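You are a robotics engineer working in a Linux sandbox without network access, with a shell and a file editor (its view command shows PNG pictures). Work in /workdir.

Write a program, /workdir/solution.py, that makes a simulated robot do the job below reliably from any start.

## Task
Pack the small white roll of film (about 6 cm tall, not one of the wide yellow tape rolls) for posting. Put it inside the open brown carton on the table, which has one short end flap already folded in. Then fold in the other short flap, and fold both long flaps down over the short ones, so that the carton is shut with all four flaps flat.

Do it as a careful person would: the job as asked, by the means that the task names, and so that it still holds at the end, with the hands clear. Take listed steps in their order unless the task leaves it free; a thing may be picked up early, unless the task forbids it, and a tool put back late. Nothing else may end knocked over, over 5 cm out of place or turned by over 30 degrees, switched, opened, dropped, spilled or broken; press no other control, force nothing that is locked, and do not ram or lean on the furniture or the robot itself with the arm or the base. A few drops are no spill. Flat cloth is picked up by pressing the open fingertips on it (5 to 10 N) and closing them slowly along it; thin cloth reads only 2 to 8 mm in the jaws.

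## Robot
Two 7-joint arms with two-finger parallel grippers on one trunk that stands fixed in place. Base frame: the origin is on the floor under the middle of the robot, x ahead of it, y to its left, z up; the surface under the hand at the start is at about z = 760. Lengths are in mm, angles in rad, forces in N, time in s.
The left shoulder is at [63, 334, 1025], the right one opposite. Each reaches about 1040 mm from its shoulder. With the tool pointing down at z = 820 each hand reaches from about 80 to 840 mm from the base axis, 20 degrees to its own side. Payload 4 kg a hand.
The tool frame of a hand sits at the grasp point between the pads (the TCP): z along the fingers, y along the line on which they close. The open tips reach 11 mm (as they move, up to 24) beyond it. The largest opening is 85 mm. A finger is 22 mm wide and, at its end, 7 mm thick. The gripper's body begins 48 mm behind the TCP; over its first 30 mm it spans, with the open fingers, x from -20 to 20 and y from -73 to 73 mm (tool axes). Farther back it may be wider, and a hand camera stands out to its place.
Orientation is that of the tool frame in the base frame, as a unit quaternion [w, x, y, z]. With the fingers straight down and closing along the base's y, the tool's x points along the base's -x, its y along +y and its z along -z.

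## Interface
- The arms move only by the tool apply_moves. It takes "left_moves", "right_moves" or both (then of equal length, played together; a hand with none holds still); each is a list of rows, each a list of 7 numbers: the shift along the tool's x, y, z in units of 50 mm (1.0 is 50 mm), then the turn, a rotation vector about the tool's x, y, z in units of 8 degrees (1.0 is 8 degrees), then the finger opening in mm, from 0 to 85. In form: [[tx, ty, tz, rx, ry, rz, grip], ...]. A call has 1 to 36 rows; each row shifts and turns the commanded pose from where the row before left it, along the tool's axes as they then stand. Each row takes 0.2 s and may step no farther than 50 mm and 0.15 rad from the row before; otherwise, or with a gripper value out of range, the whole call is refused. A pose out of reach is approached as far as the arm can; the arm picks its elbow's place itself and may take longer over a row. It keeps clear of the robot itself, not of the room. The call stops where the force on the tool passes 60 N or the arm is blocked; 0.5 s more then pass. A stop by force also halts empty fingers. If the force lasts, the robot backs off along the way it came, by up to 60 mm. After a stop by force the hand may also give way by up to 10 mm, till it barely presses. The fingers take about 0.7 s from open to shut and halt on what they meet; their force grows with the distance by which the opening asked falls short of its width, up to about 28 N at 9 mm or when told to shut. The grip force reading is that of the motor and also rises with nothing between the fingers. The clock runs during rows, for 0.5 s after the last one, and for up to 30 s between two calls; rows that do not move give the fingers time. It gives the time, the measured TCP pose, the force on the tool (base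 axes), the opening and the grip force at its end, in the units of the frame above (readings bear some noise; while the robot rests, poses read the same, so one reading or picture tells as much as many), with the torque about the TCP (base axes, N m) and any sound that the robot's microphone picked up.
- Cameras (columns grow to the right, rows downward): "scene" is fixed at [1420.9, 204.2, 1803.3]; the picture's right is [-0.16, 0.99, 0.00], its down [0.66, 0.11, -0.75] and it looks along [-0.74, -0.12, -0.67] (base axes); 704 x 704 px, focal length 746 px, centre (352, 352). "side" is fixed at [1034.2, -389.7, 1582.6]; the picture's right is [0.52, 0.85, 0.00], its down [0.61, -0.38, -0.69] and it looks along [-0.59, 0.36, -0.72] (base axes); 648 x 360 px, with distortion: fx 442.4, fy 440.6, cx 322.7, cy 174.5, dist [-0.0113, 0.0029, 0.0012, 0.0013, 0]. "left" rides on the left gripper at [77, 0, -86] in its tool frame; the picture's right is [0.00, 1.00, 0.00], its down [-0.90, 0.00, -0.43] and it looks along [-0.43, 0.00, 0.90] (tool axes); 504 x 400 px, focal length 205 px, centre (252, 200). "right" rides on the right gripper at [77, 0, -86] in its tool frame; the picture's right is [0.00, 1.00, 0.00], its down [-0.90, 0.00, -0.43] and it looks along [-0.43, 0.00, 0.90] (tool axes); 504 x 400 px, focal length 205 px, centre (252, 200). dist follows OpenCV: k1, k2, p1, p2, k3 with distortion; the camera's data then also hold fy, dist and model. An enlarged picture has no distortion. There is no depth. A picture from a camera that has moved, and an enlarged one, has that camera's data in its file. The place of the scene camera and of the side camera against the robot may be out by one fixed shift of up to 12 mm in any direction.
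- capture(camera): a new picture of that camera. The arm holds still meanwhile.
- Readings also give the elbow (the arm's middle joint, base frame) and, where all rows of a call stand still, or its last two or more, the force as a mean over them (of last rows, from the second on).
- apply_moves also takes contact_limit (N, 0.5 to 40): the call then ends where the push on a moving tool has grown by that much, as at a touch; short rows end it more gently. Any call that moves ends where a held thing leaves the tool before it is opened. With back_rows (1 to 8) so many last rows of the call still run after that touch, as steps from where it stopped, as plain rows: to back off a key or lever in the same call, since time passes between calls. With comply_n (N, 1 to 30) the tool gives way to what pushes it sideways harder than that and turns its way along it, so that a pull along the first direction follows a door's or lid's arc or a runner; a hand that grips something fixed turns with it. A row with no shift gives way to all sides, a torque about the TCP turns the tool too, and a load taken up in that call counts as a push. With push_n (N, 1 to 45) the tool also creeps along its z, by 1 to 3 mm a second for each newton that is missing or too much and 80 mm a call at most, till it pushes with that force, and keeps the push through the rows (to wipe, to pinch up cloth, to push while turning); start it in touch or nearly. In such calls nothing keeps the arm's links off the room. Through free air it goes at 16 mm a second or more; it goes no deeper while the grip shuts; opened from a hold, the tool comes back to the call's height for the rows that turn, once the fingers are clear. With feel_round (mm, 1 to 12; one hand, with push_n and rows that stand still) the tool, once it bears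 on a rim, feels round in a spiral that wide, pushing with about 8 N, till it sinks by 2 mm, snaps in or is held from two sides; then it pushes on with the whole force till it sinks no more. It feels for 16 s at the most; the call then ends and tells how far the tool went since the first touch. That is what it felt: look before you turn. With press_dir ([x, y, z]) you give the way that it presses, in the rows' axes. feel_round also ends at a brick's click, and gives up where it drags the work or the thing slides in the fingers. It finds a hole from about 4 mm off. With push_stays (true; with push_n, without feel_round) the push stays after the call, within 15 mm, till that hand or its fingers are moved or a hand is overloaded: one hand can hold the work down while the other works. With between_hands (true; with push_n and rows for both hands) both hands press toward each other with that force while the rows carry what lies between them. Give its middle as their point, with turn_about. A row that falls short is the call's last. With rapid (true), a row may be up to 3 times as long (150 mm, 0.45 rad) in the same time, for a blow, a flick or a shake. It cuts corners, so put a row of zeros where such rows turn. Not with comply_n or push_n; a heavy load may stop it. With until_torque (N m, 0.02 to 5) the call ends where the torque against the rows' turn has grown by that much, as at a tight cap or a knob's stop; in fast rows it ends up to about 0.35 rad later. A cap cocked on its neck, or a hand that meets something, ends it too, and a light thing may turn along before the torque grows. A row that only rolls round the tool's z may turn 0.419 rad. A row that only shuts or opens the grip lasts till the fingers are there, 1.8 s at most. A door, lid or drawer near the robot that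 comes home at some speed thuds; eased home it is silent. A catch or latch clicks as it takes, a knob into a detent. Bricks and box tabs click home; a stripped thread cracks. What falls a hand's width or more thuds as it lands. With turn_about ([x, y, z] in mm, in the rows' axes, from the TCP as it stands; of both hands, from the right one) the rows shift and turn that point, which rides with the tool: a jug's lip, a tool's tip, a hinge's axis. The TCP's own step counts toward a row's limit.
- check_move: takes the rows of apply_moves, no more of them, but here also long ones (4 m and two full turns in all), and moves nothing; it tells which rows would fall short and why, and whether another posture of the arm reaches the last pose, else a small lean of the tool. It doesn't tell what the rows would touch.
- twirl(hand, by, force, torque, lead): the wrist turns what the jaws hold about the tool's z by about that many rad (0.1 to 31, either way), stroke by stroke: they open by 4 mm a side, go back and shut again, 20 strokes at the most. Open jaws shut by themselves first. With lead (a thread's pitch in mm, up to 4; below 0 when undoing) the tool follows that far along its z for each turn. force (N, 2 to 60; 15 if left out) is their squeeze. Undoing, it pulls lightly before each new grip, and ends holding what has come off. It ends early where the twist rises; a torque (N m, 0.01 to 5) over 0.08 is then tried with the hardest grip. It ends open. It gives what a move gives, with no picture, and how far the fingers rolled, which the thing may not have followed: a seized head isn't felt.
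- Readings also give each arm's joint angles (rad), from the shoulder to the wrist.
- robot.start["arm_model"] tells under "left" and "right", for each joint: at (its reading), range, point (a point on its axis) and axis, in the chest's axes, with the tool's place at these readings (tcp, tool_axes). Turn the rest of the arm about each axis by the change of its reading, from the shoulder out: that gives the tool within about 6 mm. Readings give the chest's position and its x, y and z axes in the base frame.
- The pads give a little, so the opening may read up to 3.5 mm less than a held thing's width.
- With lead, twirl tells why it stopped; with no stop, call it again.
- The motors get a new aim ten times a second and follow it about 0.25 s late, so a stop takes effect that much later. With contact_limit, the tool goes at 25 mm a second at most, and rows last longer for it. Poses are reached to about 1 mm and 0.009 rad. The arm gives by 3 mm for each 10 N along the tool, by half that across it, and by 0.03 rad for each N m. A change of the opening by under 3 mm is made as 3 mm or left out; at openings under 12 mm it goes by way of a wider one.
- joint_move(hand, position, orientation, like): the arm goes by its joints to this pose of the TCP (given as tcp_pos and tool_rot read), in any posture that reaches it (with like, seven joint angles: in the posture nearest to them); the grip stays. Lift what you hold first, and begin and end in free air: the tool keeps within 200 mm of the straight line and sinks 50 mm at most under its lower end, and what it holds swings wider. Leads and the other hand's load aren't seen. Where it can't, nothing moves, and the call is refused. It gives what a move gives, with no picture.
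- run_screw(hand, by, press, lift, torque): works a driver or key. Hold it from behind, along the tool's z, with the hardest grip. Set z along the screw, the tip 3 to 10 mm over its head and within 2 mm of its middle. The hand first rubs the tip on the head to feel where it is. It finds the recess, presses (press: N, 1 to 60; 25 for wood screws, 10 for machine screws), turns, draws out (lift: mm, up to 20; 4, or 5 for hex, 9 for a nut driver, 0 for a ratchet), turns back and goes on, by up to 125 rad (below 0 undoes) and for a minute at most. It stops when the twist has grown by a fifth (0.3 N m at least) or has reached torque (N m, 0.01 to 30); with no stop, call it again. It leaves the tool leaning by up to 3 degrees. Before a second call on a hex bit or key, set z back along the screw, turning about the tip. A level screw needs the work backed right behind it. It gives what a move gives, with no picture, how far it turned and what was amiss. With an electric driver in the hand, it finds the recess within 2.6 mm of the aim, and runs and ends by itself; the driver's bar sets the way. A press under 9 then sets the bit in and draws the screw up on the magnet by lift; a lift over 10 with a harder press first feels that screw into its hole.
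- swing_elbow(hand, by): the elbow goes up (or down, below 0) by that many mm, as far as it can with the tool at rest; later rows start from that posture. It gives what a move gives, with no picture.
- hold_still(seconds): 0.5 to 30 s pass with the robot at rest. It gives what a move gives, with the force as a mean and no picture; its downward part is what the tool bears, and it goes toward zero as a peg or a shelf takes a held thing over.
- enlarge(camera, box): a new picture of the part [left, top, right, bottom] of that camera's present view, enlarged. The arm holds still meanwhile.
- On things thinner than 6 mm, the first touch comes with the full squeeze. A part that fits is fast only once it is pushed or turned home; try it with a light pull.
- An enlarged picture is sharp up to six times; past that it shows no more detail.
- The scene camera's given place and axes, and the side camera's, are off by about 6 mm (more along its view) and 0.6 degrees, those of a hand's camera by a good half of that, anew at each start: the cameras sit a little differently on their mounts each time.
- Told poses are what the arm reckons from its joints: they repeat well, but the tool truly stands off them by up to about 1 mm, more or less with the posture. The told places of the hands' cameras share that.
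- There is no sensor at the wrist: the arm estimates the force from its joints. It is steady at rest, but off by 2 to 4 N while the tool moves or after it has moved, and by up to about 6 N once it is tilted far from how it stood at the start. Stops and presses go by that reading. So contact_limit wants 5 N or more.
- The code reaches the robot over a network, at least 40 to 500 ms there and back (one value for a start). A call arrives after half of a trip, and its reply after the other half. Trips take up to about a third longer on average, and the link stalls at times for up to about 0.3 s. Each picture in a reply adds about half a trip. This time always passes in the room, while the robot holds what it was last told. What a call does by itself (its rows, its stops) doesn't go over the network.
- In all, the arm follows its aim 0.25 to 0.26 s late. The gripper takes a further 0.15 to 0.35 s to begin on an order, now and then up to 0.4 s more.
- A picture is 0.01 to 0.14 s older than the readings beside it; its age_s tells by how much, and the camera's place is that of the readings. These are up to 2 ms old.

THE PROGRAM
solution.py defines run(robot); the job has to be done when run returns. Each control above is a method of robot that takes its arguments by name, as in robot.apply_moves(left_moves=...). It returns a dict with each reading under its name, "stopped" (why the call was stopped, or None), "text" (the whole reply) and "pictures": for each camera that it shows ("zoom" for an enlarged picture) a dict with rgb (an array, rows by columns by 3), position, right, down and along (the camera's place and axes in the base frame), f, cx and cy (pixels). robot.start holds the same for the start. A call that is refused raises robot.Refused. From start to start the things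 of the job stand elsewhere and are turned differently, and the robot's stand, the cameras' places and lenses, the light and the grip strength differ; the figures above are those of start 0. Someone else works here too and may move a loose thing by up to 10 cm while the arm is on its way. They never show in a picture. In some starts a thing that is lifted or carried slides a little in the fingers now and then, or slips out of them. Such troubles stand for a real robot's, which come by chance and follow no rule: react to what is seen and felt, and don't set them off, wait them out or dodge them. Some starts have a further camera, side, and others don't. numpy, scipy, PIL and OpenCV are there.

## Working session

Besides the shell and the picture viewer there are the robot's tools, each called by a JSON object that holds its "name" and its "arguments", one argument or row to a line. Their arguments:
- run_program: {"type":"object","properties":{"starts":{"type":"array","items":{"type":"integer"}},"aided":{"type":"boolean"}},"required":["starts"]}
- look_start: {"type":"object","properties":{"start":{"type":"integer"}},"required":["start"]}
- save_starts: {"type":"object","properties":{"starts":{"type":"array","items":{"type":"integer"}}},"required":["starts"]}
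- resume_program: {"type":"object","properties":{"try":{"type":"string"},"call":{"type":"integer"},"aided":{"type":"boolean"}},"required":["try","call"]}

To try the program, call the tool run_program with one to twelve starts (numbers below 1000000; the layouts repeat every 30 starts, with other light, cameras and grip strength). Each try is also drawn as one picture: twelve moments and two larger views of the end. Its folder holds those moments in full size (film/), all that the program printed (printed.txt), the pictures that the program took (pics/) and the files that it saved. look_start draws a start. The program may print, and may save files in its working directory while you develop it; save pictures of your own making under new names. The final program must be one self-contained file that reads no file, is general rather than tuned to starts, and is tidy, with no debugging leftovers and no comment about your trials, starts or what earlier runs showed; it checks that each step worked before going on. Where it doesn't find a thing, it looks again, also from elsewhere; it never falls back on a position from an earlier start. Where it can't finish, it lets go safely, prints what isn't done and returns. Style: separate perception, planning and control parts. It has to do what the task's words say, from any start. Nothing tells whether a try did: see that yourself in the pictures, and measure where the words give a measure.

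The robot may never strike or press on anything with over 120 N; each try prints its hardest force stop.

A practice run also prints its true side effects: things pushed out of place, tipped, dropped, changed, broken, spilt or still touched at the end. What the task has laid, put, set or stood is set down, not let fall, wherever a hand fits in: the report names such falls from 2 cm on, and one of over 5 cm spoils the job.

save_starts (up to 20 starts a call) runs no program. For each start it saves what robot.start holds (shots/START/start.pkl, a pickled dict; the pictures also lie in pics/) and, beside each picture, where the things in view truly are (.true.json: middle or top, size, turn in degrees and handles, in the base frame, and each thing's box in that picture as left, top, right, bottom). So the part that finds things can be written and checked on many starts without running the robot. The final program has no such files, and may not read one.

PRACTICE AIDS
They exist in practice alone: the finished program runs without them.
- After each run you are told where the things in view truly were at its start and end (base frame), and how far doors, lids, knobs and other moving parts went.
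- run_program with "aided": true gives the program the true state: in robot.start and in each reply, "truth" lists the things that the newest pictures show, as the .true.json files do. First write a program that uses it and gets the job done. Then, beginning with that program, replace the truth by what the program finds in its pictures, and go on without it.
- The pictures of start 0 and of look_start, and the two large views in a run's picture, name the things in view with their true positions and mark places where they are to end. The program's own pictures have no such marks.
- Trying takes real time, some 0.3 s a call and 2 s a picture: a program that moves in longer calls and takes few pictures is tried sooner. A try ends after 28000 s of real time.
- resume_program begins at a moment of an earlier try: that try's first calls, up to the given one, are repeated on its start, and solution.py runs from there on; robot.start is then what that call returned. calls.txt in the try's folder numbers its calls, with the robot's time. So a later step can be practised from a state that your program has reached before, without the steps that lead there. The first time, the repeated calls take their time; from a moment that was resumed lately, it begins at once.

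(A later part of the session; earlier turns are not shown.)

```bash
cd /workdir; sed -n 1,520p solution.py
```

```text
"""Pack the roll of film into the carton and fold the carton shut.

The hand that reaches the roll takes it; if that hand is not the one that works on the carton,
the roll is passed on by way of a bare spot on the table. The flaps are pushed over with the
shut fingertips, along the arc about their creases.

Lengths are in mm, angles in rad, all in the robot's base frame unless said otherwise.
"""
from dataclasses import dataclass, field, replace
from functools import cached_property
from itertools import chain, product

import cv2
import numpy as np
from scipy import ndimage, optimize
from scipy.spatial.transform import Rotation

UP = np.array([0.0, 0.0, 1.0])
TABLE_Z = 760.0
NEAREST_X = 200.0           # nothing of the job lies nearer to the robot
HANDS = ("left", "right")


class Unfinished(Exception):
    """A step could not be done."""


# ======================================================================================
# Models: the carton, the roll, the hand and the arm
# ======================================================================================

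def level(angle):
    """The level unit vector with this bearing."""
    return np.array([np.cos(angle), np.sin(angle), 0.0])


def bearing(vector):
    return float(np.arctan2(vector[1], vector[0]))


def at_height(point, z):
    return np.array([point[0], point[1], z], float)


def apart(a, b):
    """The level distance between two points."""
    return float(np.hypot(a[0] - b[0], a[1] - b[1]))


def unit(vectors):
    return vectors / np.maximum(np.linalg.norm(vectors, axis=-1, keepdims=True), 1e-6)


def turn(axis, angle):
    return Rotation.from_rotvec(np.asarray(axis, float) * angle).as_matrix()


FLAT = -np.pi / 2
SHUT_END, OPEN_END, SIDE_A, SIDE_B = "first short flap", "second short flap", "first long flap", "second long flap"


@dataclass(frozen=True)
class Flap:
    """A flap; its angle is 0 when it stands upright and FLAT when it is folded in."""
    hinge: np.ndarray
    outward: np.ndarray
    width: float
    angle: float
    LENGTH = 121.0

    def span(self, angle):
        """The direction from the crease to the free edge."""
        return self.outward * np.sin(angle) + UP * np.cos(angle)

    def face(self, angle):
        """The normal of the outer face."""
        return self.outward * np.cos(angle) - UP * np.sin(angle)

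    def corners(self):
        half = np.cross(UP, self.outward) * self.width / 2
        edge = self.hinge + self.span(self.angle) * self.LENGTH
        return np.array([self.hinge - half, self.hinge + half, edge + half, edge - half])


@dataclass(frozen=True)
class Carton:
    """The carton; its yaw points to the end whose flap is folded in from the start."""
    x: float
    y: float
    yaw: float
    angles: dict = field(default_factory=lambda: {SHUT_END: FLAT, OPEN_END: 0.1, SIDE_A: 0.1, SIDE_B: 0.1})
    LENGTH, WIDTH, HEIGHT, BOARD, FLOOR = 308.0, 248.0, 72.0, 4.0, 6.0
    TOP = TABLE_Z + HEIGHT

    def point(self, along=0.0, across=0.0, z=TABLE_Z):
        return np.array([self.x, self.y, z]) + level(self.yaw) * along + level(self.yaw + np.pi / 2) * across

    def local(self, point):
        """How far a point lies from the middle, along and across."""
        offset = np.asarray(point)[..., :2] - [self.x, self.y]
        return offset @ level(self.yaw)[:2], offset @ level(self.yaw + np.pi / 2)[:2]

    def distance(self, point):
        """The level distance of points from the carton's footprint."""
        along, across = self.local(point)
        return np.hypot(np.maximum(abs(along) - self.LENGTH / 2, 0), np.maximum(abs(across) - self.WIDTH / 2, 0))

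    def shift_from(self, other):
        """How far the corner that differs most lies from that of another carton."""
        return float(np.linalg.norm(self.panels()[0] - other.panels()[0], axis=1).max())

    def holds(self, roll):
        """Whether the roll rests on the floor inside."""
        along, across = self.local(roll.centre)
        return abs(along) < self.LENGTH / 2 - 15 and abs(across) < self.WIDTH / 2 - 15 and roll.foot < TABLE_Z + 28

    def opens_under(self, point):
        """Whether what falls from a point lands inside."""
        along, across = self.local(point)
        return 25 < self.LENGTH / 2 + along < self.LENGTH - Flap.LENGTH - 10 and abs(across) < self.WIDTH / 2 - 25

    def is_flat(self, name):
        return self.angles[name] < FLAT + 0.1

    def flap(self, name):
        quarter = (SHUT_END, SIDE_A, OPEN_END, SIDE_B).index(name)
        outward = level(self.yaw + quarter * np.pi / 2)
        if name in (OPEN_END, SHUT_END):
            depth, width, z = self.LENGTH, self.WIDTH - 2 * self.BOARD, self.HEIGHT
        else:
            depth, width, z = self.WIDTH, self.LENGTH, self.HEIGHT + self.BOARD + 1
        hinge = self.point(z=TABLE_Z + z) + outward * (depth - self.BOARD) / 2
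        return Flap(hinge, outward, width, self.angles[name])

    def folded(self, name, angle=FLAT):
        return replace(self, angles={**self.angles, name: angle})

    def panels(self, without=None):
        """The corners of the floor, the walls and the flaps."""
        foot = np.array([self.point(a * self.LENGTH / 2, b * self.WIDTH / 2)
                         for a, b in ((1, 1), (-1, 1), (-1, -1), (1, -1))])
        rim = foot + UP * (self.HEIGHT + self.BOARD)
        walls = [np.array([foot[i - 1], foot[i], rim[i], rim[i - 1]]) for i in range(4)]
        return [foot] + walls + [self.flap(name).corners() for name in self.angles if name != without]

    def surface(self, without=None):
        """Points that cover the walls and the flaps."""
        points = []
        for a, b, _, d in self.panels(without)[1:]:
            s, t = (np.linspace(0, 1, int(np.linalg.norm(side) / 14) + 2) for side in (b - a, d - a))
            points.append((a + s[:, None, None] * (b - a) + t[None, :, None] * (d - a)).reshape(-1, 3))
        return np.vstack(points)


@dataclass(frozen=True)
class Roll:
    """The roll of film: its middle, and its axis (UP while it stands)."""
    centre: np.ndarray
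    axis: np.ndarray
    RADIUS, BORE, HEIGHT = 28.7, 12.0, 62.0

    @property
    def stands(self):
        return self.axis[2] > 0.7

    @property
    def foot(self):
        """The height of what it rests on."""
        return self.centre[2] - (self.HEIGHT / 2 if self.stands else self.RADIUS)


@dataclass(frozen=True)
class Pose:
    """A pose of the tool; the columns of `axes` are its x, y and z."""
    place: np.ndarray
    axes: np.ndarray

    def shifted(self, shift):
        return Pose(self.place + shift, self.axes)

    def at_height(self, z):
        return Pose(at_height(self.place, z), self.axes)


def pointing_down(heading, lean=0.0, towards=0.0):
    """Tool axes with the camera's side towards `heading` and the fingers leaning `towards`."""
    x = level(heading)
    return turn(level(towards - np.pi / 2), lean) @ np.column_stack([x, np.cross(-UP, x), -UP])


OPEN_WIDTH = 85.0
CAMERA = np.array([77.0, 0.0, -86.0])       # the hand's camera in the tool frame
SHUT_TIP = np.array([11.0, 7.0, 24.0])      # half the size of the shut fingertips, and their reach


def finger_reach(opening):
    """How far the fingertips reach beyond the TCP."""
    return SHUT_TIP[2] - 13 * (opening / OPEN_WIDTH) ** 2


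def finger_blocks(pose, opening):
    """The corners of the parts of the gripper that stand in its own camera's view."""
    gap, reach = opening / 2, finger_reach(opening)
    spans = [((gap - 1, gap + 9), (-60, reach)), ((gap - 6, gap + 40), (-70, reach - 44)), ((0, 95), (-78, -49))]
    return [pose.place + np.array([[x, side * y, z] for x in (-12, 13) for y in ys for z in zs]) @ pose.axes.T
            for ys, zs in spans for side in (-1, 1)]


def hand_boxes(opening):
    """Boxes about the fingertips, their links, the body, the camera and the wrist (tool frame)."""
    tips, links, reach = opening / 2 + 9, opening / 2 + 31, finger_reach(opening)
    return np.array([[[-11, -tips, reach - 38], [11, tips, reach]],
                     [[-20, -links, -48], [20, links, reach - 38]],
                     [[-20, -max(links, 62), -78], [20, max(links, 62), -48]],
                     [[-40, -68, -145], [40, 68, -78]],
                     [[30, -25, -125], [104, 25, -62]],
                     [[-48, -48, -340], [85, 48, -145]]], float)


def clearance(pose, opening, points):
    """How near the hand comes to any of the points."""
    local = (points - pose.place) @ pose.axes
    boxes = hand_boxes(opening)
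    outside = np.maximum(np.maximum(boxes[:, None, 0] - local, local - boxes[:, None, 1]), 0)
    return float(np.sqrt((outside ** 2).sum(axis=2).min(initial=1e6)))


class ArmModel:
    """An arm with its elbow kept up, for which the joint angles follow in closed form."""

    def __init__(self, model, chest):
        frame, origin, points, axes = np.eye(3), np.zeros(3), [], []
        for axis, point, angle in zip(np.array(model["axis"]), np.array(model["point"]), model["at"]):
            points.append(frame @ point + origin)
            axes.append(frame @ axis)
            undo = turn(axis / np.linalg.norm(axis), -angle)
            frame, origin = frame @ undo, origin + frame @ (point - undo @ point)
        self.signs = np.sign([axis[1] + axis[2] for axis in axes])
        self.shoulder = np.array(chest) + at_height(points[0], points[1][2])
        self.upper, self.fore = points[3][2] - points[1][2], points[5][2] - points[3][2]
        self.hand = (frame @ model["tcp"] + origin)[2] - points[5][2]
        self.zero_axes = frame @ np.array(model["tool_axes"]).T
        self.limits = np.array(model["range"])

    def towards(self, point):
        return bearing(point - self.shoulder)

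    def joints(self, pose):
        """The joint angles for a pose; the arm is stretched towards one that is out of reach."""
        reach = pose.place - self.hand * pose.axes[:, 2] - self.shoulder
        a, b = self.upper, self.fore
        c = np.clip(np.linalg.norm(reach), a - b + 1e-3, a + b - 1e-3)
        elbow = np.pi - np.arccos((a * a + b * b - c * c) / (2 * a * b))
        pitch = np.arctan2(np.hypot(*reach[:2]), reach[2]) - np.arccos((a * a + c * c - b * b) / (2 * a * c))
        forearm = turn(UP, bearing(reach)) @ turn([0, 1, 0], pitch + elbow)
        m = forearm.T @ pose.axes @ self.zero_axes.T
        wrist = [np.arctan2(m[1, 2], m[0, 2]), np.arccos(np.clip(m[2, 2], -1, 1)), np.arctan2(m[2, 1], -m[2, 0])]
        return self.signs * np.array([bearing(reach), pitch, 0.0, elbow, *wrist])

    def slack(self, pose):
        """How far the joints stay from their limits and from a straight elbow or wrist; below 0 is too near."""
        q = self.joints(pose)
        room = np.minimum(q - self.limits[:, 0], self.limits[:, 1] - q) - [0.3, 0.2, 0, 0.08, 1.4, 0.06, 0.3]
        return float(min(room.min(), q[3] - 0.42, q[5] - 0.3))

    def reaches(self, poses):
        return all(self.slack(pose) > 0 for pose in poses)


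# ======================================================================================
# Perception: pictures
# ======================================================================================

def ramp(value, zero, one):
    """0 up to `zero`, rising evenly to 1 at `one`."""
    return np.clip((value - zero) / (one - zero), 0, 1)


class View:
    """A picture with its camera, and the images derived from it; `blocks` are what hides the scene."""

    def __init__(self, picture, blocks=()):
        self.rgb = np.ascontiguousarray(picture["rgb"], dtype=np.uint8)
        self.height, self.width = self.rgb.shape[:2]
        self.place = np.array(picture["position"], float)
        self.axes = np.column_stack([picture["right"], picture["down"], picture["along"]])
        self.focal = np.array([picture["f"], picture.get("fy", picture["f"])], float)
        self.middle = np.array([picture["cx"], picture["cy"]], float) - 0.5
        self.distortion = picture.get("dist")
        self.free = 1 - self.cover(blocks)
        self._edges = {}

    def project(self, points):
        local = (np.asarray(points) - self.place) @ self.axes
        flat = np.clip(local[..., :2] / np.maximum(local[..., 2:], 1.0), -6, 6)
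        if self.distortion is not None:
            k1, k2, p1, p2, k3 = self.distortion
            x, y = flat[..., 0], flat[..., 1]
            r2 = np.minimum(x * x + y * y, 1.5)
            gain = 1 + r2 * (k1 + r2 * (k2 + r2 * k3))
            flat = np.stack([x * gain + 2 * p1 * x * y + p2 * (r2 + 2 * x * x),
                             y * gain + 2 * p2 * x * y + p1 * (r2 + 2 * y * y)], axis=-1)
        return flat * self.focal + self.middle

    def on_level(self, pixel, z):
        """The point at height z that shows at a pixel."""
        ray = self.axes @ [*((np.asarray(pixel) - self.middle) / self.focal), 1.0]
        return self.place + ray * (z - self.place[2]) / min(ray[2], -1e-3)

    def scale(self, point):
        """Pixels to the mm at a point."""
        return self.focal[0] / max((point - self.place) @ self.axes[:, 2], 40)

    def cover(self, shapes):
        """An image that is 1 where convex shapes show, each given by its corners."""
        image = np.zeros((self.height, self.width), np.float32)
        for corners in shapes:
            cv2.fillConvexPoly(image, cv2.convexHull(np.round(self.project(corners) * 16).astype(np.int32)), 1, shift=4)
        return image

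    @cached_property
    def colour(self):
        """Brightness (1 is the picture's white), redness and yellowness (0 is its grey) as three images."""
        smooth = cv2.GaussianBlur(self.rgb.astype(np.float32), (0, 0), 0.6)
        light, logs = smooth.mean(axis=2), np.log(smooth + 4)
        hue = logs[..., :2] - logs[..., 1:]
        grey = (abs(hue).max(axis=2) < 0.16) & (light > 100) & (light < 245)
        if grey.sum() > 500:
            hue = hue - np.median(hue[grey], axis=0)
        return np.float32([light / max(np.percentile(light, 97), 150), hue[..., 0], hue[..., 1]])

    @cached_property
    def brown(self):
        """Above 0 where a pixel has the colour of brown board, below where it has not, 0 where it can't be told."""
        light, red, yellow = self.colour
        yellowish = ramp(yellow, 0.08, 0.19) * ramp(yellow, 0.62, 0.46)
        reddish = ramp(red, 0.04, 0.12) * ramp(red - yellow, 0.14, 0.04)
        return (2 * yellowish * reddish - 1) * ramp(light, 0.05, 0.15) * self.free

    @cached_property
    def board(self):
        """The pixels of the largest brown patch."""
        patches, count = ndimage.label(self.brown > 0.3)
        return patches == 1 + np.bincount(patches.ravel(), minlength=count + 2)[1:].argmax()

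    @cached_property
    def pale(self):
        """1 where a pixel is white or a light grey."""
        light, red, yellow = self.colour
        return ramp(np.hypot(red, yellow), 0.24, 0.13) * ramp(light, 0.2, 0.38)

    def edges(self, blur):
        """The edges as vectors of twice their normal's angle, 1 long on a clear edge; then `free`."""
        blur = 2 ** (round(2 * np.log2(max(blur, 0.7))) / 2)
        if blur not in self._edges:
            light, red, yellow = self.colour
            doubled = 0
            for image in (np.log(light + 0.15), red * ramp(light, 0.1, 0.4), yellow * ramp(light, 0.1, 0.4)):
                dy, dx = np.gradient(cv2.GaussianBlur(image, (0, 0), blur) * np.hypot(blur, 0.9))
                doubled = doubled + (dx + 1j * dy) ** 2
            strength = np.sqrt(abs(doubled))
            peak = ndimage.maximum_filter(strength, 2 * round(1.5 * blur) + 1)
            doubled = doubled / (peak ** 2 + 0.01 ** 2) * self.free
            self._edges[blur] = np.dstack([doubled.real, doubled.imag, self.free]).astype(np.float32)
        return self._edges[blur]


def sample(image, pixels):
    """The values of an image at pixels given as rows by columns by 2; 0 outside it."""
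    return cv2.remap(image, pixels.astype(np.float32), None, cv2.INTER_LINEAR)


def level_grid(middle, radius, step):
    """A level square of points about a middle, as rows by columns by 3."""
    offsets = np.arange(-radius, radius, step)
    return middle + np.stack(np.meshgrid(offsets, offsets, [0.0]), axis=-1)[:, :, 0]


# ======================================================================================
# Perception: the carton, by fitting its outline to what is brown
# ======================================================================================

def carton_match(view, carton):
    """How well the carton's outline fits the brown patch: near 1 when it does, 0 or less when not."""
    return float(np.vdot(view.cover(carton.panels()), view.brown)) / max(np.count_nonzero(view.board), 1000)


def fit_carton_place(view, carton, reach=20.0):
    """The carton shifted and turned so as to fit a view; `reach` is about how far it may be off."""
    def moved(by):
        return replace(carton, x=carton.x + by[0], y=carton.y + by[1], yaw=carton.yaw + by[2] / 180)

    simplex = np.vstack([np.zeros(3), np.eye(3) * reach])
    result = optimize.minimize(lambda by: -carton_match(view, moved(by)), simplex[0], method="Nelder-Mead",
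                               options={"initial_simplex": simplex, "xatol": 0.5, "fatol": 1e-3, "maxfev": 150})
    return moved(result.x)


def search_carton(view, angles):
    """The carton with these flap angles that fits a view best, wherever it stands; None if nothing is brown."""
    if np.count_nonzero(view.board) < 1000:
        return None

    def middle(image):
        moments = cv2.moments(np.float32(image))
        return view.on_level(np.array([moments["m10"], moments["m01"]]) / max(moments["m00"], 1), Carton.TOP)

    target, guesses = middle(view.board), []
    for yaw in np.radians(np.arange(0, 360, 15)):
        guess = Carton(*target[:2], yaw, angles)
        shift = target - middle(view.cover(guess.panels()) * view.free)
        guesses.append(Carton(*(target + shift)[:2], yaw, angles))
    guesses.sort(key=lambda guess: -carton_match(view, guess))
    return max((fit_carton_place(view, guess) for guess in guesses[:5]), key=lambda fit: carton_match(view, fit))


def fit_flaps(carton, placed):
    """The carton with its flaps at the angles that fit best; `placed` pairs views with its place in each.

    A flap keeps its known angle unless another fits clearly better.
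    """
    for name, known in carton.angles.items():
        def merit(angle):
            angles = carton.folded(name, angle).angles
            match = sum(carton_match(view, replace(place, angles=angles)) for view, place in placed)
            return match - min(0.1 * abs(angle - known), 0.03)

        rough = max([known, *np.linspace(FLAT, 1.0, 18)], key=merit)
        carton = carton.folded(name, max(np.maximum(rough + np.linspace(-0.09, 0.09, 7), FLAT), key=merit))
    return carton


def measure_carton(carton, close_view, far_views):
    """The carton as a view from above shows it, starting from what was known of it; None if it does not fit.

    The far cameras help with the flaps alone, since their own places are known less well.
    """
    far = [(view, fit_carton_place(view, carton)) for view in far_views]
    far = [(view, place) for view, place in far if carton_match(view, place) > 0.7]
    fits = []
    for fit in (carton, fit_carton_place(close_view, carton, reach=40)):
        for _ in range(2):
            fit = fit_flaps(replace(fit, angles=carton.angles), [(close_view, fit)] + far)
            fit = fit_carton_place(close_view, fit, reach=6)
        changed = sum(abs(fit.angles[name] - angle) > 0.2 for name, angle in carton.angles.items())
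        fits.append((carton_match(close_view, fit) - 0.02 * changed, fit))
    match, fit = max(fits, key=lambda option: option[0])
    return fit if match > 0.82 else None


def shows_elsewhere(view, carton):
    """Whether a view, which may show only a part of the carton, has it clearly in another place."""
    now = fit_carton_place(view, carton, reach=40)
    borne_out = (view.cover(now.panels()) - view.cover(carton.panels())) * view.brown > 0.3
    gap = 2 * ndimage.distance_transform_edt(borne_out).max() / view.scale(carton.point(z=Carton.TOP + 60))
    return gap > 22 and now.shift_from(carton) > 18 and carton_match(view, now) > carton_match(view, carton) + 0.04


# ======================================================================================
# Perception: the roll, by its outline, bore, sheen and pale colour; bare table to set it on
# ======================================================================================

class RollSketches:
    """How many supposed rolls would show in a view, and how well the picture bears each of them out."""

    def __init__(self, view, centres, axes, slack):
        sight = view.place - centres
        rise = (sight * axes).sum(axis=1, keepdims=True)
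        axes, rise = axes * np.where(rise < 0, -1, 1), abs(rise)
        across = sight - rise * axes + [1e-3, 2e-3, 0]
        self.view, self.centres = view, centres
        self.frame = np.stack([unit(across), np.cross(axes, unit(across)), axes], axis=1)
        self.graze = np.arccos(np.minimum(Roll.RADIUS / np.linalg.norm(across, axis=1, keepdims=True), 0.99))
        self.end_on = (rise - Roll.HEIGHT / 2) / np.linalg.norm(sight, axis=1, keepdims=True)
        self.edges = view.edges(slack * view.scale(centres.mean(axis=0)))

    def pixels(self, radius, angle, height):
        """Pixels of points on the rolls; angle 0 faces the camera, and height 1 is the nearer end."""
        local = np.broadcast_arrays(radius * np.cos(angle), radius * np.sin(angle), height * Roll.HEIGHT / 2)
        return self.view.project(self.centres[:, None] + np.stack(local, axis=-1) @ self.frame)

    def light(self, radius, angle, height):
        return sample(self.view.colour[0], self.pixels(radius, angle, height))

    def edge_fit(self, loop, parts):
        """For each part of closed curves, how well the picture's edges run along it."""
        dx, dy = np.moveaxis(np.roll(loop, -1, axis=1) - np.roll(loop, 1, axis=1), 2, 0)
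        length = np.sqrt(dx * dx + dy * dy + 1e-6)
        cosine, sine, free = np.moveaxis(sample(self.edges, loop), 2, 0)
        fit = (cosine * (dy * dy - dx * dx) - sine * 2 * dx * dy) / length
        shown = np.maximum(free, 0.5) * length
        return np.array([fit[:, part].sum(axis=1) / shown[:, part].sum(axis=1) for part in parts])

    def outline(self):
        """The far rim, one flank, the near rim and the other flank as one closed curve."""
        arc, line = np.linspace(0, 1, 13), np.linspace(-1, 1, 6)[1:-1]
        near_rim = self.graze + arc * np.where(self.end_on > 0, 2 * (np.pi - self.graze), -2 * self.graze)
        angles = np.hstack([self.graze * (2 * arc - 1), self.graze + 0 * line, near_rim, 0 * line - self.graze])
        return self.pixels(Roll.RADIUS, angles, np.hstack([0 * arc - 1, line, 0 * arc + 1, -line]))

    def end_cue(self):
        """A dark round bore in an evenly lit end face."""
        ring = np.linspace(0, 2 * np.pi, 12, endpoint=False)[None]
        face, hole = self.light(20.0, ring, 1), self.light(8.0, ring, 1)
        darker = ramp((face - hole) / (face + 0.05), 0.1, 0.5).mean(axis=1)
        uneven = ramp(face.std(axis=1) / (face.mean(axis=1) + 0.05), 0.15, 0.4)
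        return self.edge_fit(self.pixels(Roll.BORE, ring, 1), [slice(None)])[0] + darker - uneven

    def side_cue(self):
        """A bright line along the axis, and the same shading from end to end."""
        around = self.graze * np.linspace(-0.7, 0.7, 21)
        shade = np.log(0.1 + np.array([self.light(Roll.RADIUS, around, height) for height in (-0.65, 0.0, 0.65)]))
        dark = ramp(np.median(shade[1], axis=1), np.log(0.6), np.log(0.4))
        shade -= shade.mean(axis=2, keepdims=True)
        sheen = np.median(shade[..., 3:-3] - np.maximum(shade[..., :-6], shade[..., 6:]), axis=0).max(axis=1)
        return ramp(sheen, 0, 0.08) - ramp(np.sqrt(shade.var(axis=0).mean(axis=1)), 0.03, 0.11) - dark

    def match(self):
        """About 0.7 for the roll itself, and under 0.5 for other things."""
        outline = self.outline()
```

```bash
cd /workdir; sed -n 520,900p solution.py
```

```text
        outline = self.outline()
        whole, *parts = self.edge_fit(outline, [slice(None), slice(0, 13), slice(13, 17), slice(17, 30), slice(30, 34)])
        inner = 0.8 * outline[:, ::2] + 0.2 * outline.mean(axis=1, keepdims=True)
        free = sample(self.view.free, inner)
        pale = (sample(self.view.pale, inner) * free).sum(axis=1) / np.maximum(free.sum(axis=1), 8)
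        from_end = 0.4 * whole + 0.3 * self.end_cue()
        from_side = 0.65 * whole + 0.25 * np.min(parts, axis=0) + 0.15 * self.side_cue() + 0.05
        share = ramp(self.end_on[:, 0], 0.2, 0.55)
        return ramp(pale, 0.25, 0.7) * (share * from_end + (1 - share) * from_side)


def roll_match(views, centres, axes, slack):
    """How well supposed rolls fit some views, if they may be off by about `slack`."""
    return np.mean([RollSketches(view, centres, axes, slack).match() for view in views], axis=0)


def fit_roll(views, roll, reach=5.0, keep_height=False):
    """How well the roll fits the views at best, and where it then is."""
    either = (0.0, -1.0, 1.0)
    lifts, spins = either[:1] if keep_height else either, either[:1] if roll.stands else either
    moves = np.array(list(product(either, either, lifts, spins)))
    for size in reach * 0.75 ** np.arange(10):
        centres = roll.centre + size * moves[:, :3] * [1, 1, 1.5]
        axes = Rotation.from_rotvec(moves[:, 3:] * UP * size / 35).apply(roll.axis)
        match = roll_match(views, centres, axes, max(size / 2, 1.2))
        roll = Roll(centres[match.argmax()], axes[match.argmax()])
    return float(match.max()), roll


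def search_roll(view, around, radius, feet=(TABLE_Z,), count=4):
    """Fits of the roll within `radius` of a point, standing or lying at the heights `feet`; the best first."""
    stances = [(5.0, Roll.HEIGHT / 2, np.array([UP])),
               (6.5, Roll.RADIUS, np.array([level(angle) for angle in np.radians(np.arange(0, 180, 15))]))]
    guesses = []
    for foot, (step, rise, axes) in product(feet, stances):
        grid = level_grid(at_height(around, foot + rise), radius, step)
        pixels, patch = view.project(grid), (2 * round(Roll.RADIUS / step) + 1,) * 2
        pale = cv2.blur(sample(view.pale * view.free, pixels), patch)
        busy = cv2.blur(np.linalg.norm(sample(view.edges(1.0), pixels)[..., :2], axis=2), patch)
        cells = np.argwhere((pale > 0.45) & (busy > 0.06) & (grid[..., 0] > NEAREST_X))
        best, best_axis = np.zeros(pale.shape), np.zeros(grid.shape)
        for first in range(0, len(cells), 3000):
            batch = tuple(cells[first:first + 3000].T)
            match = np.array([roll_match([view], grid[batch], np.tile(axis, (len(batch[0]), 1)), step / 2.8)
                              for axis in axes])
            best[batch], best_axis[batch] = match.max(axis=0), axes[match.argmax(axis=0)]
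        peaks = map(tuple, np.argwhere((best == ndimage.maximum_filter(best, 5)) & (best > 0.15)))
        guesses += [Roll(grid[peak], best_axis[peak]) for peak in sorted(peaks, key=lambda peak: -best[peak])[:count]]
    return sorted((fit_roll([view], guess, reach=4, keep_height=True) for guess in guesses), key=lambda fit: -fit[0])


def support_under(roll, carton):
    """The height of the table or of the part of the carton that the roll rests on; None if it is neither."""
    supports = (TABLE_Z + Carton.FLOOR, Carton.TOP + 2) if carton.distance(roll.centre) == 0 else (TABLE_Z + 1,)
    return next((z for z in supports if abs(roll.foot - z) < 14), None)


def settled(roll, carton):
    """The roll at the exact height of what it rests on, where that is known; never lower than the table."""
    foot = support_under(roll, carton) or max(roll.foot, TABLE_Z + 1)
    return Roll(roll.centre + UP * (foot - roll.foot), roll.axis)


def best_of_pair(views, guesses, carton):
    """The best fit of the roll to two views; a fit at an odd height counts for less."""
    fits = [fit_roll(views, guess, reach=6) for guess in guesses]
    fits = [(match - 0.08 * (support_under(roll, carton) is None), roll) for match, roll in fits]
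    return max(fits, key=lambda fit: fit[0])


def track_roll(views, roll):
    """The roll in the last of some views, if it is still about where it was; else None.

    The earlier views help to place it, unless it has moved since.
    """
    match, now = fit_roll(views[-1:], roll)
    if match < 0.32:
        return None
    joint_match, joint = fit_roll(views, now, reach=3)
    return joint if joint_match > match - 0.08 else now


def bare_spots(view, around, carton):
    """Spots of bare table near a point, with room for the roll and a hand; the roomiest first."""
    step = 5.0
    grid = level_grid(at_height(around, TABLE_Z), 330, step)
    pixels = view.project(grid)
    light = sample(view.colour[0], pixels)
    taken = 1 - sample(view.pale * view.free, pixels) * ramp(light, 0.45, 0.62)
    marked = ramp(ndimage.gaussian_gradient_magnitude(light, 0.8), 0.006, 0.02)

    def share(image, radius):
        disc = cv2.getStructuringElement(cv2.MORPH_ELLIPSE, (2 * round(radius / step) + 1,) * 2)
        return cv2.filter2D(np.float32(image), -1, np.float32(disc / disc.sum()), borderType=cv2.BORDER_REPLICATE)

    cost = 3 * share(taken, 80) + share(taken, 150) + share(marked, 40) + np.linalg.norm(grid - around, axis=2) / 2000
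    usable = (share(taken, 45) < 0.2) & (carton.distance(grid) > 85)
    spots = []
    for spot in grid[usable][np.argsort(cost[usable])]:
        if len(spots) < 40 and all(apart(spot, other) > 28 for other in spots):
            spots.append(spot)
    return spots


# ======================================================================================
# Planning: grasps, places to set the roll down, strokes that fold the flaps, viewpoints
# ======================================================================================

TRAVEL_Z = 1080.0           # the hands travel this high, well over the standing flaps
CARRY_LIFT = 110.0          # the roll is carried at least this far up, over the other things on the table
GRIP_DEPTH = 16.0           # the TCP lies this far under the roll's top
GRIP_WIDTH, RELEASE_WIDTH = 40.0, 76.0
PRESS_RADIUS = 91.0         # a flap is pressed home this far from its crease
LEANS = np.radians([0, 8, 16, 24, 32, 40, 48, 56])


def grasp_pose(roll, axes):
    rise = Roll.HEIGHT / 2 - GRIP_DEPTH if roll.stands else 3.0
    return Pose(roll.centre + UP * rise, axes)


def heights(pose, top, count=4):
    return [pose.at_height(z) for z in np.linspace(pose.place[2], top, count)]


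def spare_depth(roll, axes):
    """How far short of its grasp the hand may stop with the fingertips still on the roll's full width."""
    return 18.0 if roll.stands or abs(axes[:, 1] @ roll.axis) > 0.7 else 8.0


def grasp_options(roll, outward):
    """Tool axes that fit the roll, each with a cost that grows the more it leans and turns."""
    for lean in (*LEANS, *-LEANS[1:4]):
        cost = lean if lean >= 0 else 0.7 - lean
        if roll.stands:
            for offset in np.radians(np.arange(-150, 151, 15)):
                yield cost + 0.35 * abs(offset), pointing_down(outward + offset, lean, outward + offset)
            continue
        for quarter, skew in product(range(4), (0.0, 0.22, -0.22)):
            heading = bearing(roll.axis) + quarter * np.pi / 2 + skew
            offset = np.arccos(np.cos(heading - outward))
            for cant in (0.0, 0.25, -0.25) if quarter % 2 == 0 else (0.0,):
                axes = turn(level(heading), cant) @ pointing_down(heading, lean, heading)
                yield cost + 0.35 * offset + 3 * abs(skew) + 1.5 * abs(cant), axes


def grasp_axes(roll, outward, failed):
    """Tool axes that fit the roll; the plainest, and those least like the `failed` grasps, first."""
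    ranked = []
    for cost, axes in grasp_options(roll, outward):
        alike = [other for other in failed if abs(axes[:, 1] @ other.axes[:, 1]) > 0.85]
        if all(axes[:, 2] @ other.axes[:, 2] < 0.975 for other in alike):
            ranked.append((cost + 0.6 * len(alike), axes))
    return [axes for _, axes in sorted(ranked, key=lambda option: option[0])]


def grasps(arm, roll, carton, failed=(), count=12):
    """Grasps that an arm can make on the roll; those that come close to the carton last."""
    obstacles = carton.surface()
    obstacles = obstacles[np.linalg.norm(obstacles - roll.centre, axis=1) < 400]
    roomy, tight = [], []
    for axes in grasp_axes(roll, arm.towards(roll.centre), failed):
        grasp = grasp_pose(roll, axes)
        way = heights(grasp, grasp.place[2] + 180, 6)
        if arm.reaches(way[::5]):
            room = min(clearance(pose, OPEN_WIDTH, obstacles) for pose in way)
            (roomy if room > 12 else tight).append((room, grasp))
        if len(roomy) == count:
            break
    tight.sort(key=lambda option: -option[0])
    return [grasp for room, grasp in roomy + tight if room > 0][:count]


def moved_grasp(grasp, roll, foot, by):
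    """Where the hand is once the roll rests on the point `foot`, turned about the upright `by`."""
    spin = turn(UP, by)
    return Pose(foot + spin @ (grasp.place - at_height(roll.centre, roll.foot)), spin @ grasp.axes)


def passes_over(way, obstacles):
    """Whether the hand and the roll in it keep clear of the obstacles along a level way."""
    tall = obstacles[obstacles[:, 2] > way[0].place[2] - 85, :2]
    return all(np.linalg.norm(tall - pose.place[:2], axis=1).min(initial=99) > 60
               and clearance(pose, RELEASE_WIDTH, obstacles) > 25 for pose in way)


def plan_carry(arm, start, goal, carton):
    """The poses through which the hand takes the roll to above a goal, as low as the carton allows, or None.

    As far as the arm reaches, the way bends away from the table's front edge.
    """
    obstacles = carton.surface()
    spin = Rotation.from_matrix(goal.axes @ start.axes.T).as_rotvec()
    axes = [turn(spin, share) @ start.axes for share in np.linspace(0, 1, 13)]
    straight = (start.place + 2 * goal.place) / 3
    bent = np.array([max(start.place[0], goal.place[0]), *straight[1:]])
    for z in (*np.arange(max(start.place[2], goal.place[2]) + CARRY_LIFT, TRAVEL_Z, 15), TRAVEL_Z):
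        for via in np.linspace(bent, straight, 4):
            places = (*np.linspace(start.place, via, 6, endpoint=False), *np.linspace(via, goal.place, 7))
            way = [Pose(at_height(place, z), turned) for place, turned in zip(places, axes)]
            if (z == TRAVEL_Z or passes_over(way, obstacles)) and arm.reaches(way[::3]):
                return way[::6]
    return None


def plan_into_carton(arm, grasp, roll, carton, least_room):
    """The roomiest pose in which the hand sets the roll on the carton's floor, or None."""
    obstacles = carton.surface()
    radius = Roll.RADIUS if roll.stands else np.hypot(Roll.RADIUS, Roll.HEIGHT / 2)
    walls = np.array([Carton.LENGTH, Carton.WIDTH]) / 2 - Carton.BOARD
    best, best_score = None, -np.inf
    for along in (-30, -55, -80):
        for across in (0, 25, -25, 50, -50):
            foot = carton.point(along, across, TABLE_Z + Carton.FLOOR)
            roll_room = min(walls[0] + along, walls[0] - Flap.LENGTH - along, walls[1] - abs(across)) - radius
            for offset in np.radians([0, 20, -20, 45, -45, 75, -75]):
                pose = moved_grasp(grasp, roll, foot, arm.towards(foot) + offset - bearing(grasp.axes[:, 0]))
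                way = heights(pose, TRAVEL_Z, 6)
                if min(roll_room, 40) - 3 * abs(offset) <= best_score or not arm.reaches(way):
                    continue
                room = min(roll_room, 40, *(clearance(p, RELEASE_WIDTH, obstacles) for p in way[:4]))
                if room >= least_room and room - 3 * abs(offset) > best_score:
                    best, best_score = pose, room - 3 * abs(offset)
    return best


def plan_packing(arm, roll, carton, failed=()):
    """A grasp with which an arm can take the roll and set it into the carton, or None."""
    tried = []
    for grasp in grasps(arm, roll, carton, failed):
        steepness = round(-grasp.axes[2, 2], 3)
        if steepness not in tried:
            tried.append(steepness)
            goal = plan_into_carton(arm, grasp, roll, carton, least_room=20)
            if goal and plan_carry(arm, grasp, goal, carton):
                return grasp
    return None


def plan_onto_table(arm, grasp, roll, spot, carton, least_room=30.0):
    """The pose in which the hand sets the roll on a spot of the table, or None."""
    obstacles = carton.surface()
    for offset in np.radians([0, 25, -25, 50, -50]):
        pose = moved_grasp(grasp, roll, spot, arm.towards(spot) + offset - bearing(grasp.axes[:, 0]))
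        way = heights(pose, TRAVEL_Z)
        if arm.reaches(way) and min(clearance(p, OPEN_WIDTH, obstacles) for p in way) > least_room:
            return pose
    return None


def plan_relay(giver, taker, roll, spots, carton, failed=()):
    """A grasp, and the first of the spots from which the taker can pack the roll; else None for both."""
    options = grasps(giver, roll, carton, failed)
    for spot in spots:
        goals = ((grasp, plan_onto_table(giver, grasp, roll, spot, carton)) for grasp in options)
        grasp = next((grasp for grasp, goal in goals if goal and plan_carry(giver, grasp, goal, carton)), None)
        there = Roll(spot + UP * (roll.centre[2] - roll.foot), roll.axis)
        if grasp is not None and plan_packing(taker, there, carton) is not None:
            return grasp, spot
    return None, None


def fingertip_on(flap, angle, axes, radius):
    """The pose in which the shut fingertips touch the flap's outer face when it stands at `angle`."""
    face = flap.face(angle)
    offset = Carton.BOARD / 2 + abs(face @ axes[:, :2]) @ SHUT_TIP[:2]
    return Pose(flap.hinge + flap.span(angle) * radius + face * offset - axes[:, 2] * SHUT_TIP[2], axes)


def plan_fold(arm, carton, name):
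    """The poses along which the fingertips push a flap from behind it to just short of flat, or None."""
    flap = carton.flap(name)
    others, everything = carton.surface(without=name), carton.surface()
    outward = arm.towards(flap.hinge)
    best, best_score = None, -np.inf
    for lean in LEANS:
        for offset in np.radians([0, 25, -25, 50, -50, 75, -75]):
            axes = pointing_down(outward + offset, lean, outward)
            for lead in (35, 50, 65, 80):
                cost = 20 * lean + 4 * abs(offset) + lead / 20
                if 25 - cost <= best_score:
                    continue
                arc = np.linspace([flap.angle, Flap.LENGTH - 17], [FLAT + 0.09, PRESS_RADIUS], 12)
                stroke = [fingertip_on(flap, angle, axes, radius) for angle, radius in arc]
                stroke.insert(0, stroke[0].shifted(flap.face(min(flap.angle, 0.0)) * lead))
                way_in, way_out = heights(stroke[0], TRAVEL_Z), heights(stroke[-1], TRAVEL_Z)
                if not arm.reaches(way_in + stroke[::2] + way_out):
                    continue
                room = min(25, *(clearance(pose, 0, everything) for pose in way_in),
                           *(clearance(pose, 0, others) for pose in stroke[:-1:2] + way_out[1:]))
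                if room > 6 and room - cost > best_score:
                    best, best_score = stroke, room - cost
    return best


def look_pose(arm, target, distance):
    """A pose from which the hand's camera looks at a point from above, as steeply as the arm can."""
    outward = arm.towards(target)
    for lean in np.radians([16, 24, 32, 40, 48, 8, 0, 56, 64]):
        for back in (0.0, 0.25, 0.5, 0.8):
            sight = UP * distance - level(outward) * distance * back
            axes = pointing_down(outward, lean, outward)
            pose = Pose(target + sight - axes @ CAMERA, axes)
            if back <= lean and arm.slack(pose) > 0:
                return pose
    return None


def second_look(arm, first, roll, carton):
    """A pose beside the first, from which the camera sees the roll from another side; if it lies, its end."""
    eye = first.place + first.axes @ CAMERA
    obstacles = carton.surface() - roll.centre
    best, best_merit = first, 0.0
    for angle, length in product(np.radians(np.arange(0, 360, 22.5)), (60, 110, 170)):
        sight = at_height(level(angle) * length, eye[2] - roll.centre[2])
        pose = first.shifted(roll.centre + sight - eye)
        x, y, z = -sight @ pose.axes
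        off_line = obstacles - np.outer(np.maximum(obstacles @ unit(sight), 0), unit(sight))
        merit = min(apart(pose.place, first.place), 130) + abs(sight @ roll.axis) * (not roll.stands)
        merit += 12 * min(np.linalg.norm(off_line[obstacles[:, 2] > 25], axis=1).min(initial=40), 40)
        if merit > best_merit and -0.58 < x / z < 0.16 and abs(y / z) < 0.7 and arm.slack(pose) > 0:
            best, best_merit = pose, merit
    return best


def rest_pose(arm):
    """A pose on the arm's own side, out of the other arm's and the cameras' way."""
    outward = np.sign(arm.shoulder[1]) * 0.9
    return Pose(at_height(arm.shoulder + level(outward) * 360, 1180), pointing_down(outward, 0.2, outward))


# ======================================================================================
# Control: one hand
# ======================================================================================

class Hand:
    """The motions of one arm and its gripper, and its camera."""

    def __init__(self, robot, readings, side):
        self.robot, self.readings, self.side = robot, readings, side
        self.arm = ArmModel(robot.start["arm_model"][side], robot.start["chest position"])
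        self.opening = OPEN_WIDTH

    @property
    def pose(self):
        w, x, y, z = self.readings[self.side + "_tool_rot"]
        return Pose(np.array(self.readings[self.side + "_tcp_pos"], float),
                    Rotation.from_quat([x, y, z, w]).as_matrix())

    @property
    def width(self):
        return self.readings[self.side + "_width"]

    @property
    def push(self):
        return float(np.linalg.norm(self.readings[self.side + "_force"]))

    @property
    def holds_roll(self):
        return self.opening == GRIP_WIDTH and 2 * Roll.RADIUS - 8 < self.width < Roll.HEIGHT + 8

    def is_at(self, pose, within):
        here = self.pose
        twist = Rotation.from_matrix(here.axes.T @ pose.axes).magnitude()
        return np.linalg.norm(here.place - pose.place) < within and twist < 0.02 + within / 200

    def view(self):
        blocks = finger_blocks(self.pose, self.width)
        if self.holds_roll:
            blocks.append(self.pose.place + np.array(list(product((-33, 33), (-33, 33), (-20, 55)))) @ self.pose.axes.T)
        return View(self.robot.capture(camera=self.side)["pictures"][self.side], blocks)

    def _apply(self, rows, **options):
        """Play rows; returns why they were stopped, or None."""
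        for first in range(0, len(rows), 36):
            reply = self.robot.apply_moves(**{self.side + "_moves": rows[first:first + 36]}, **options)
            self.readings.update(reply)
            if reply["stopped"]:
                return reply["stopped"]
        return None
```

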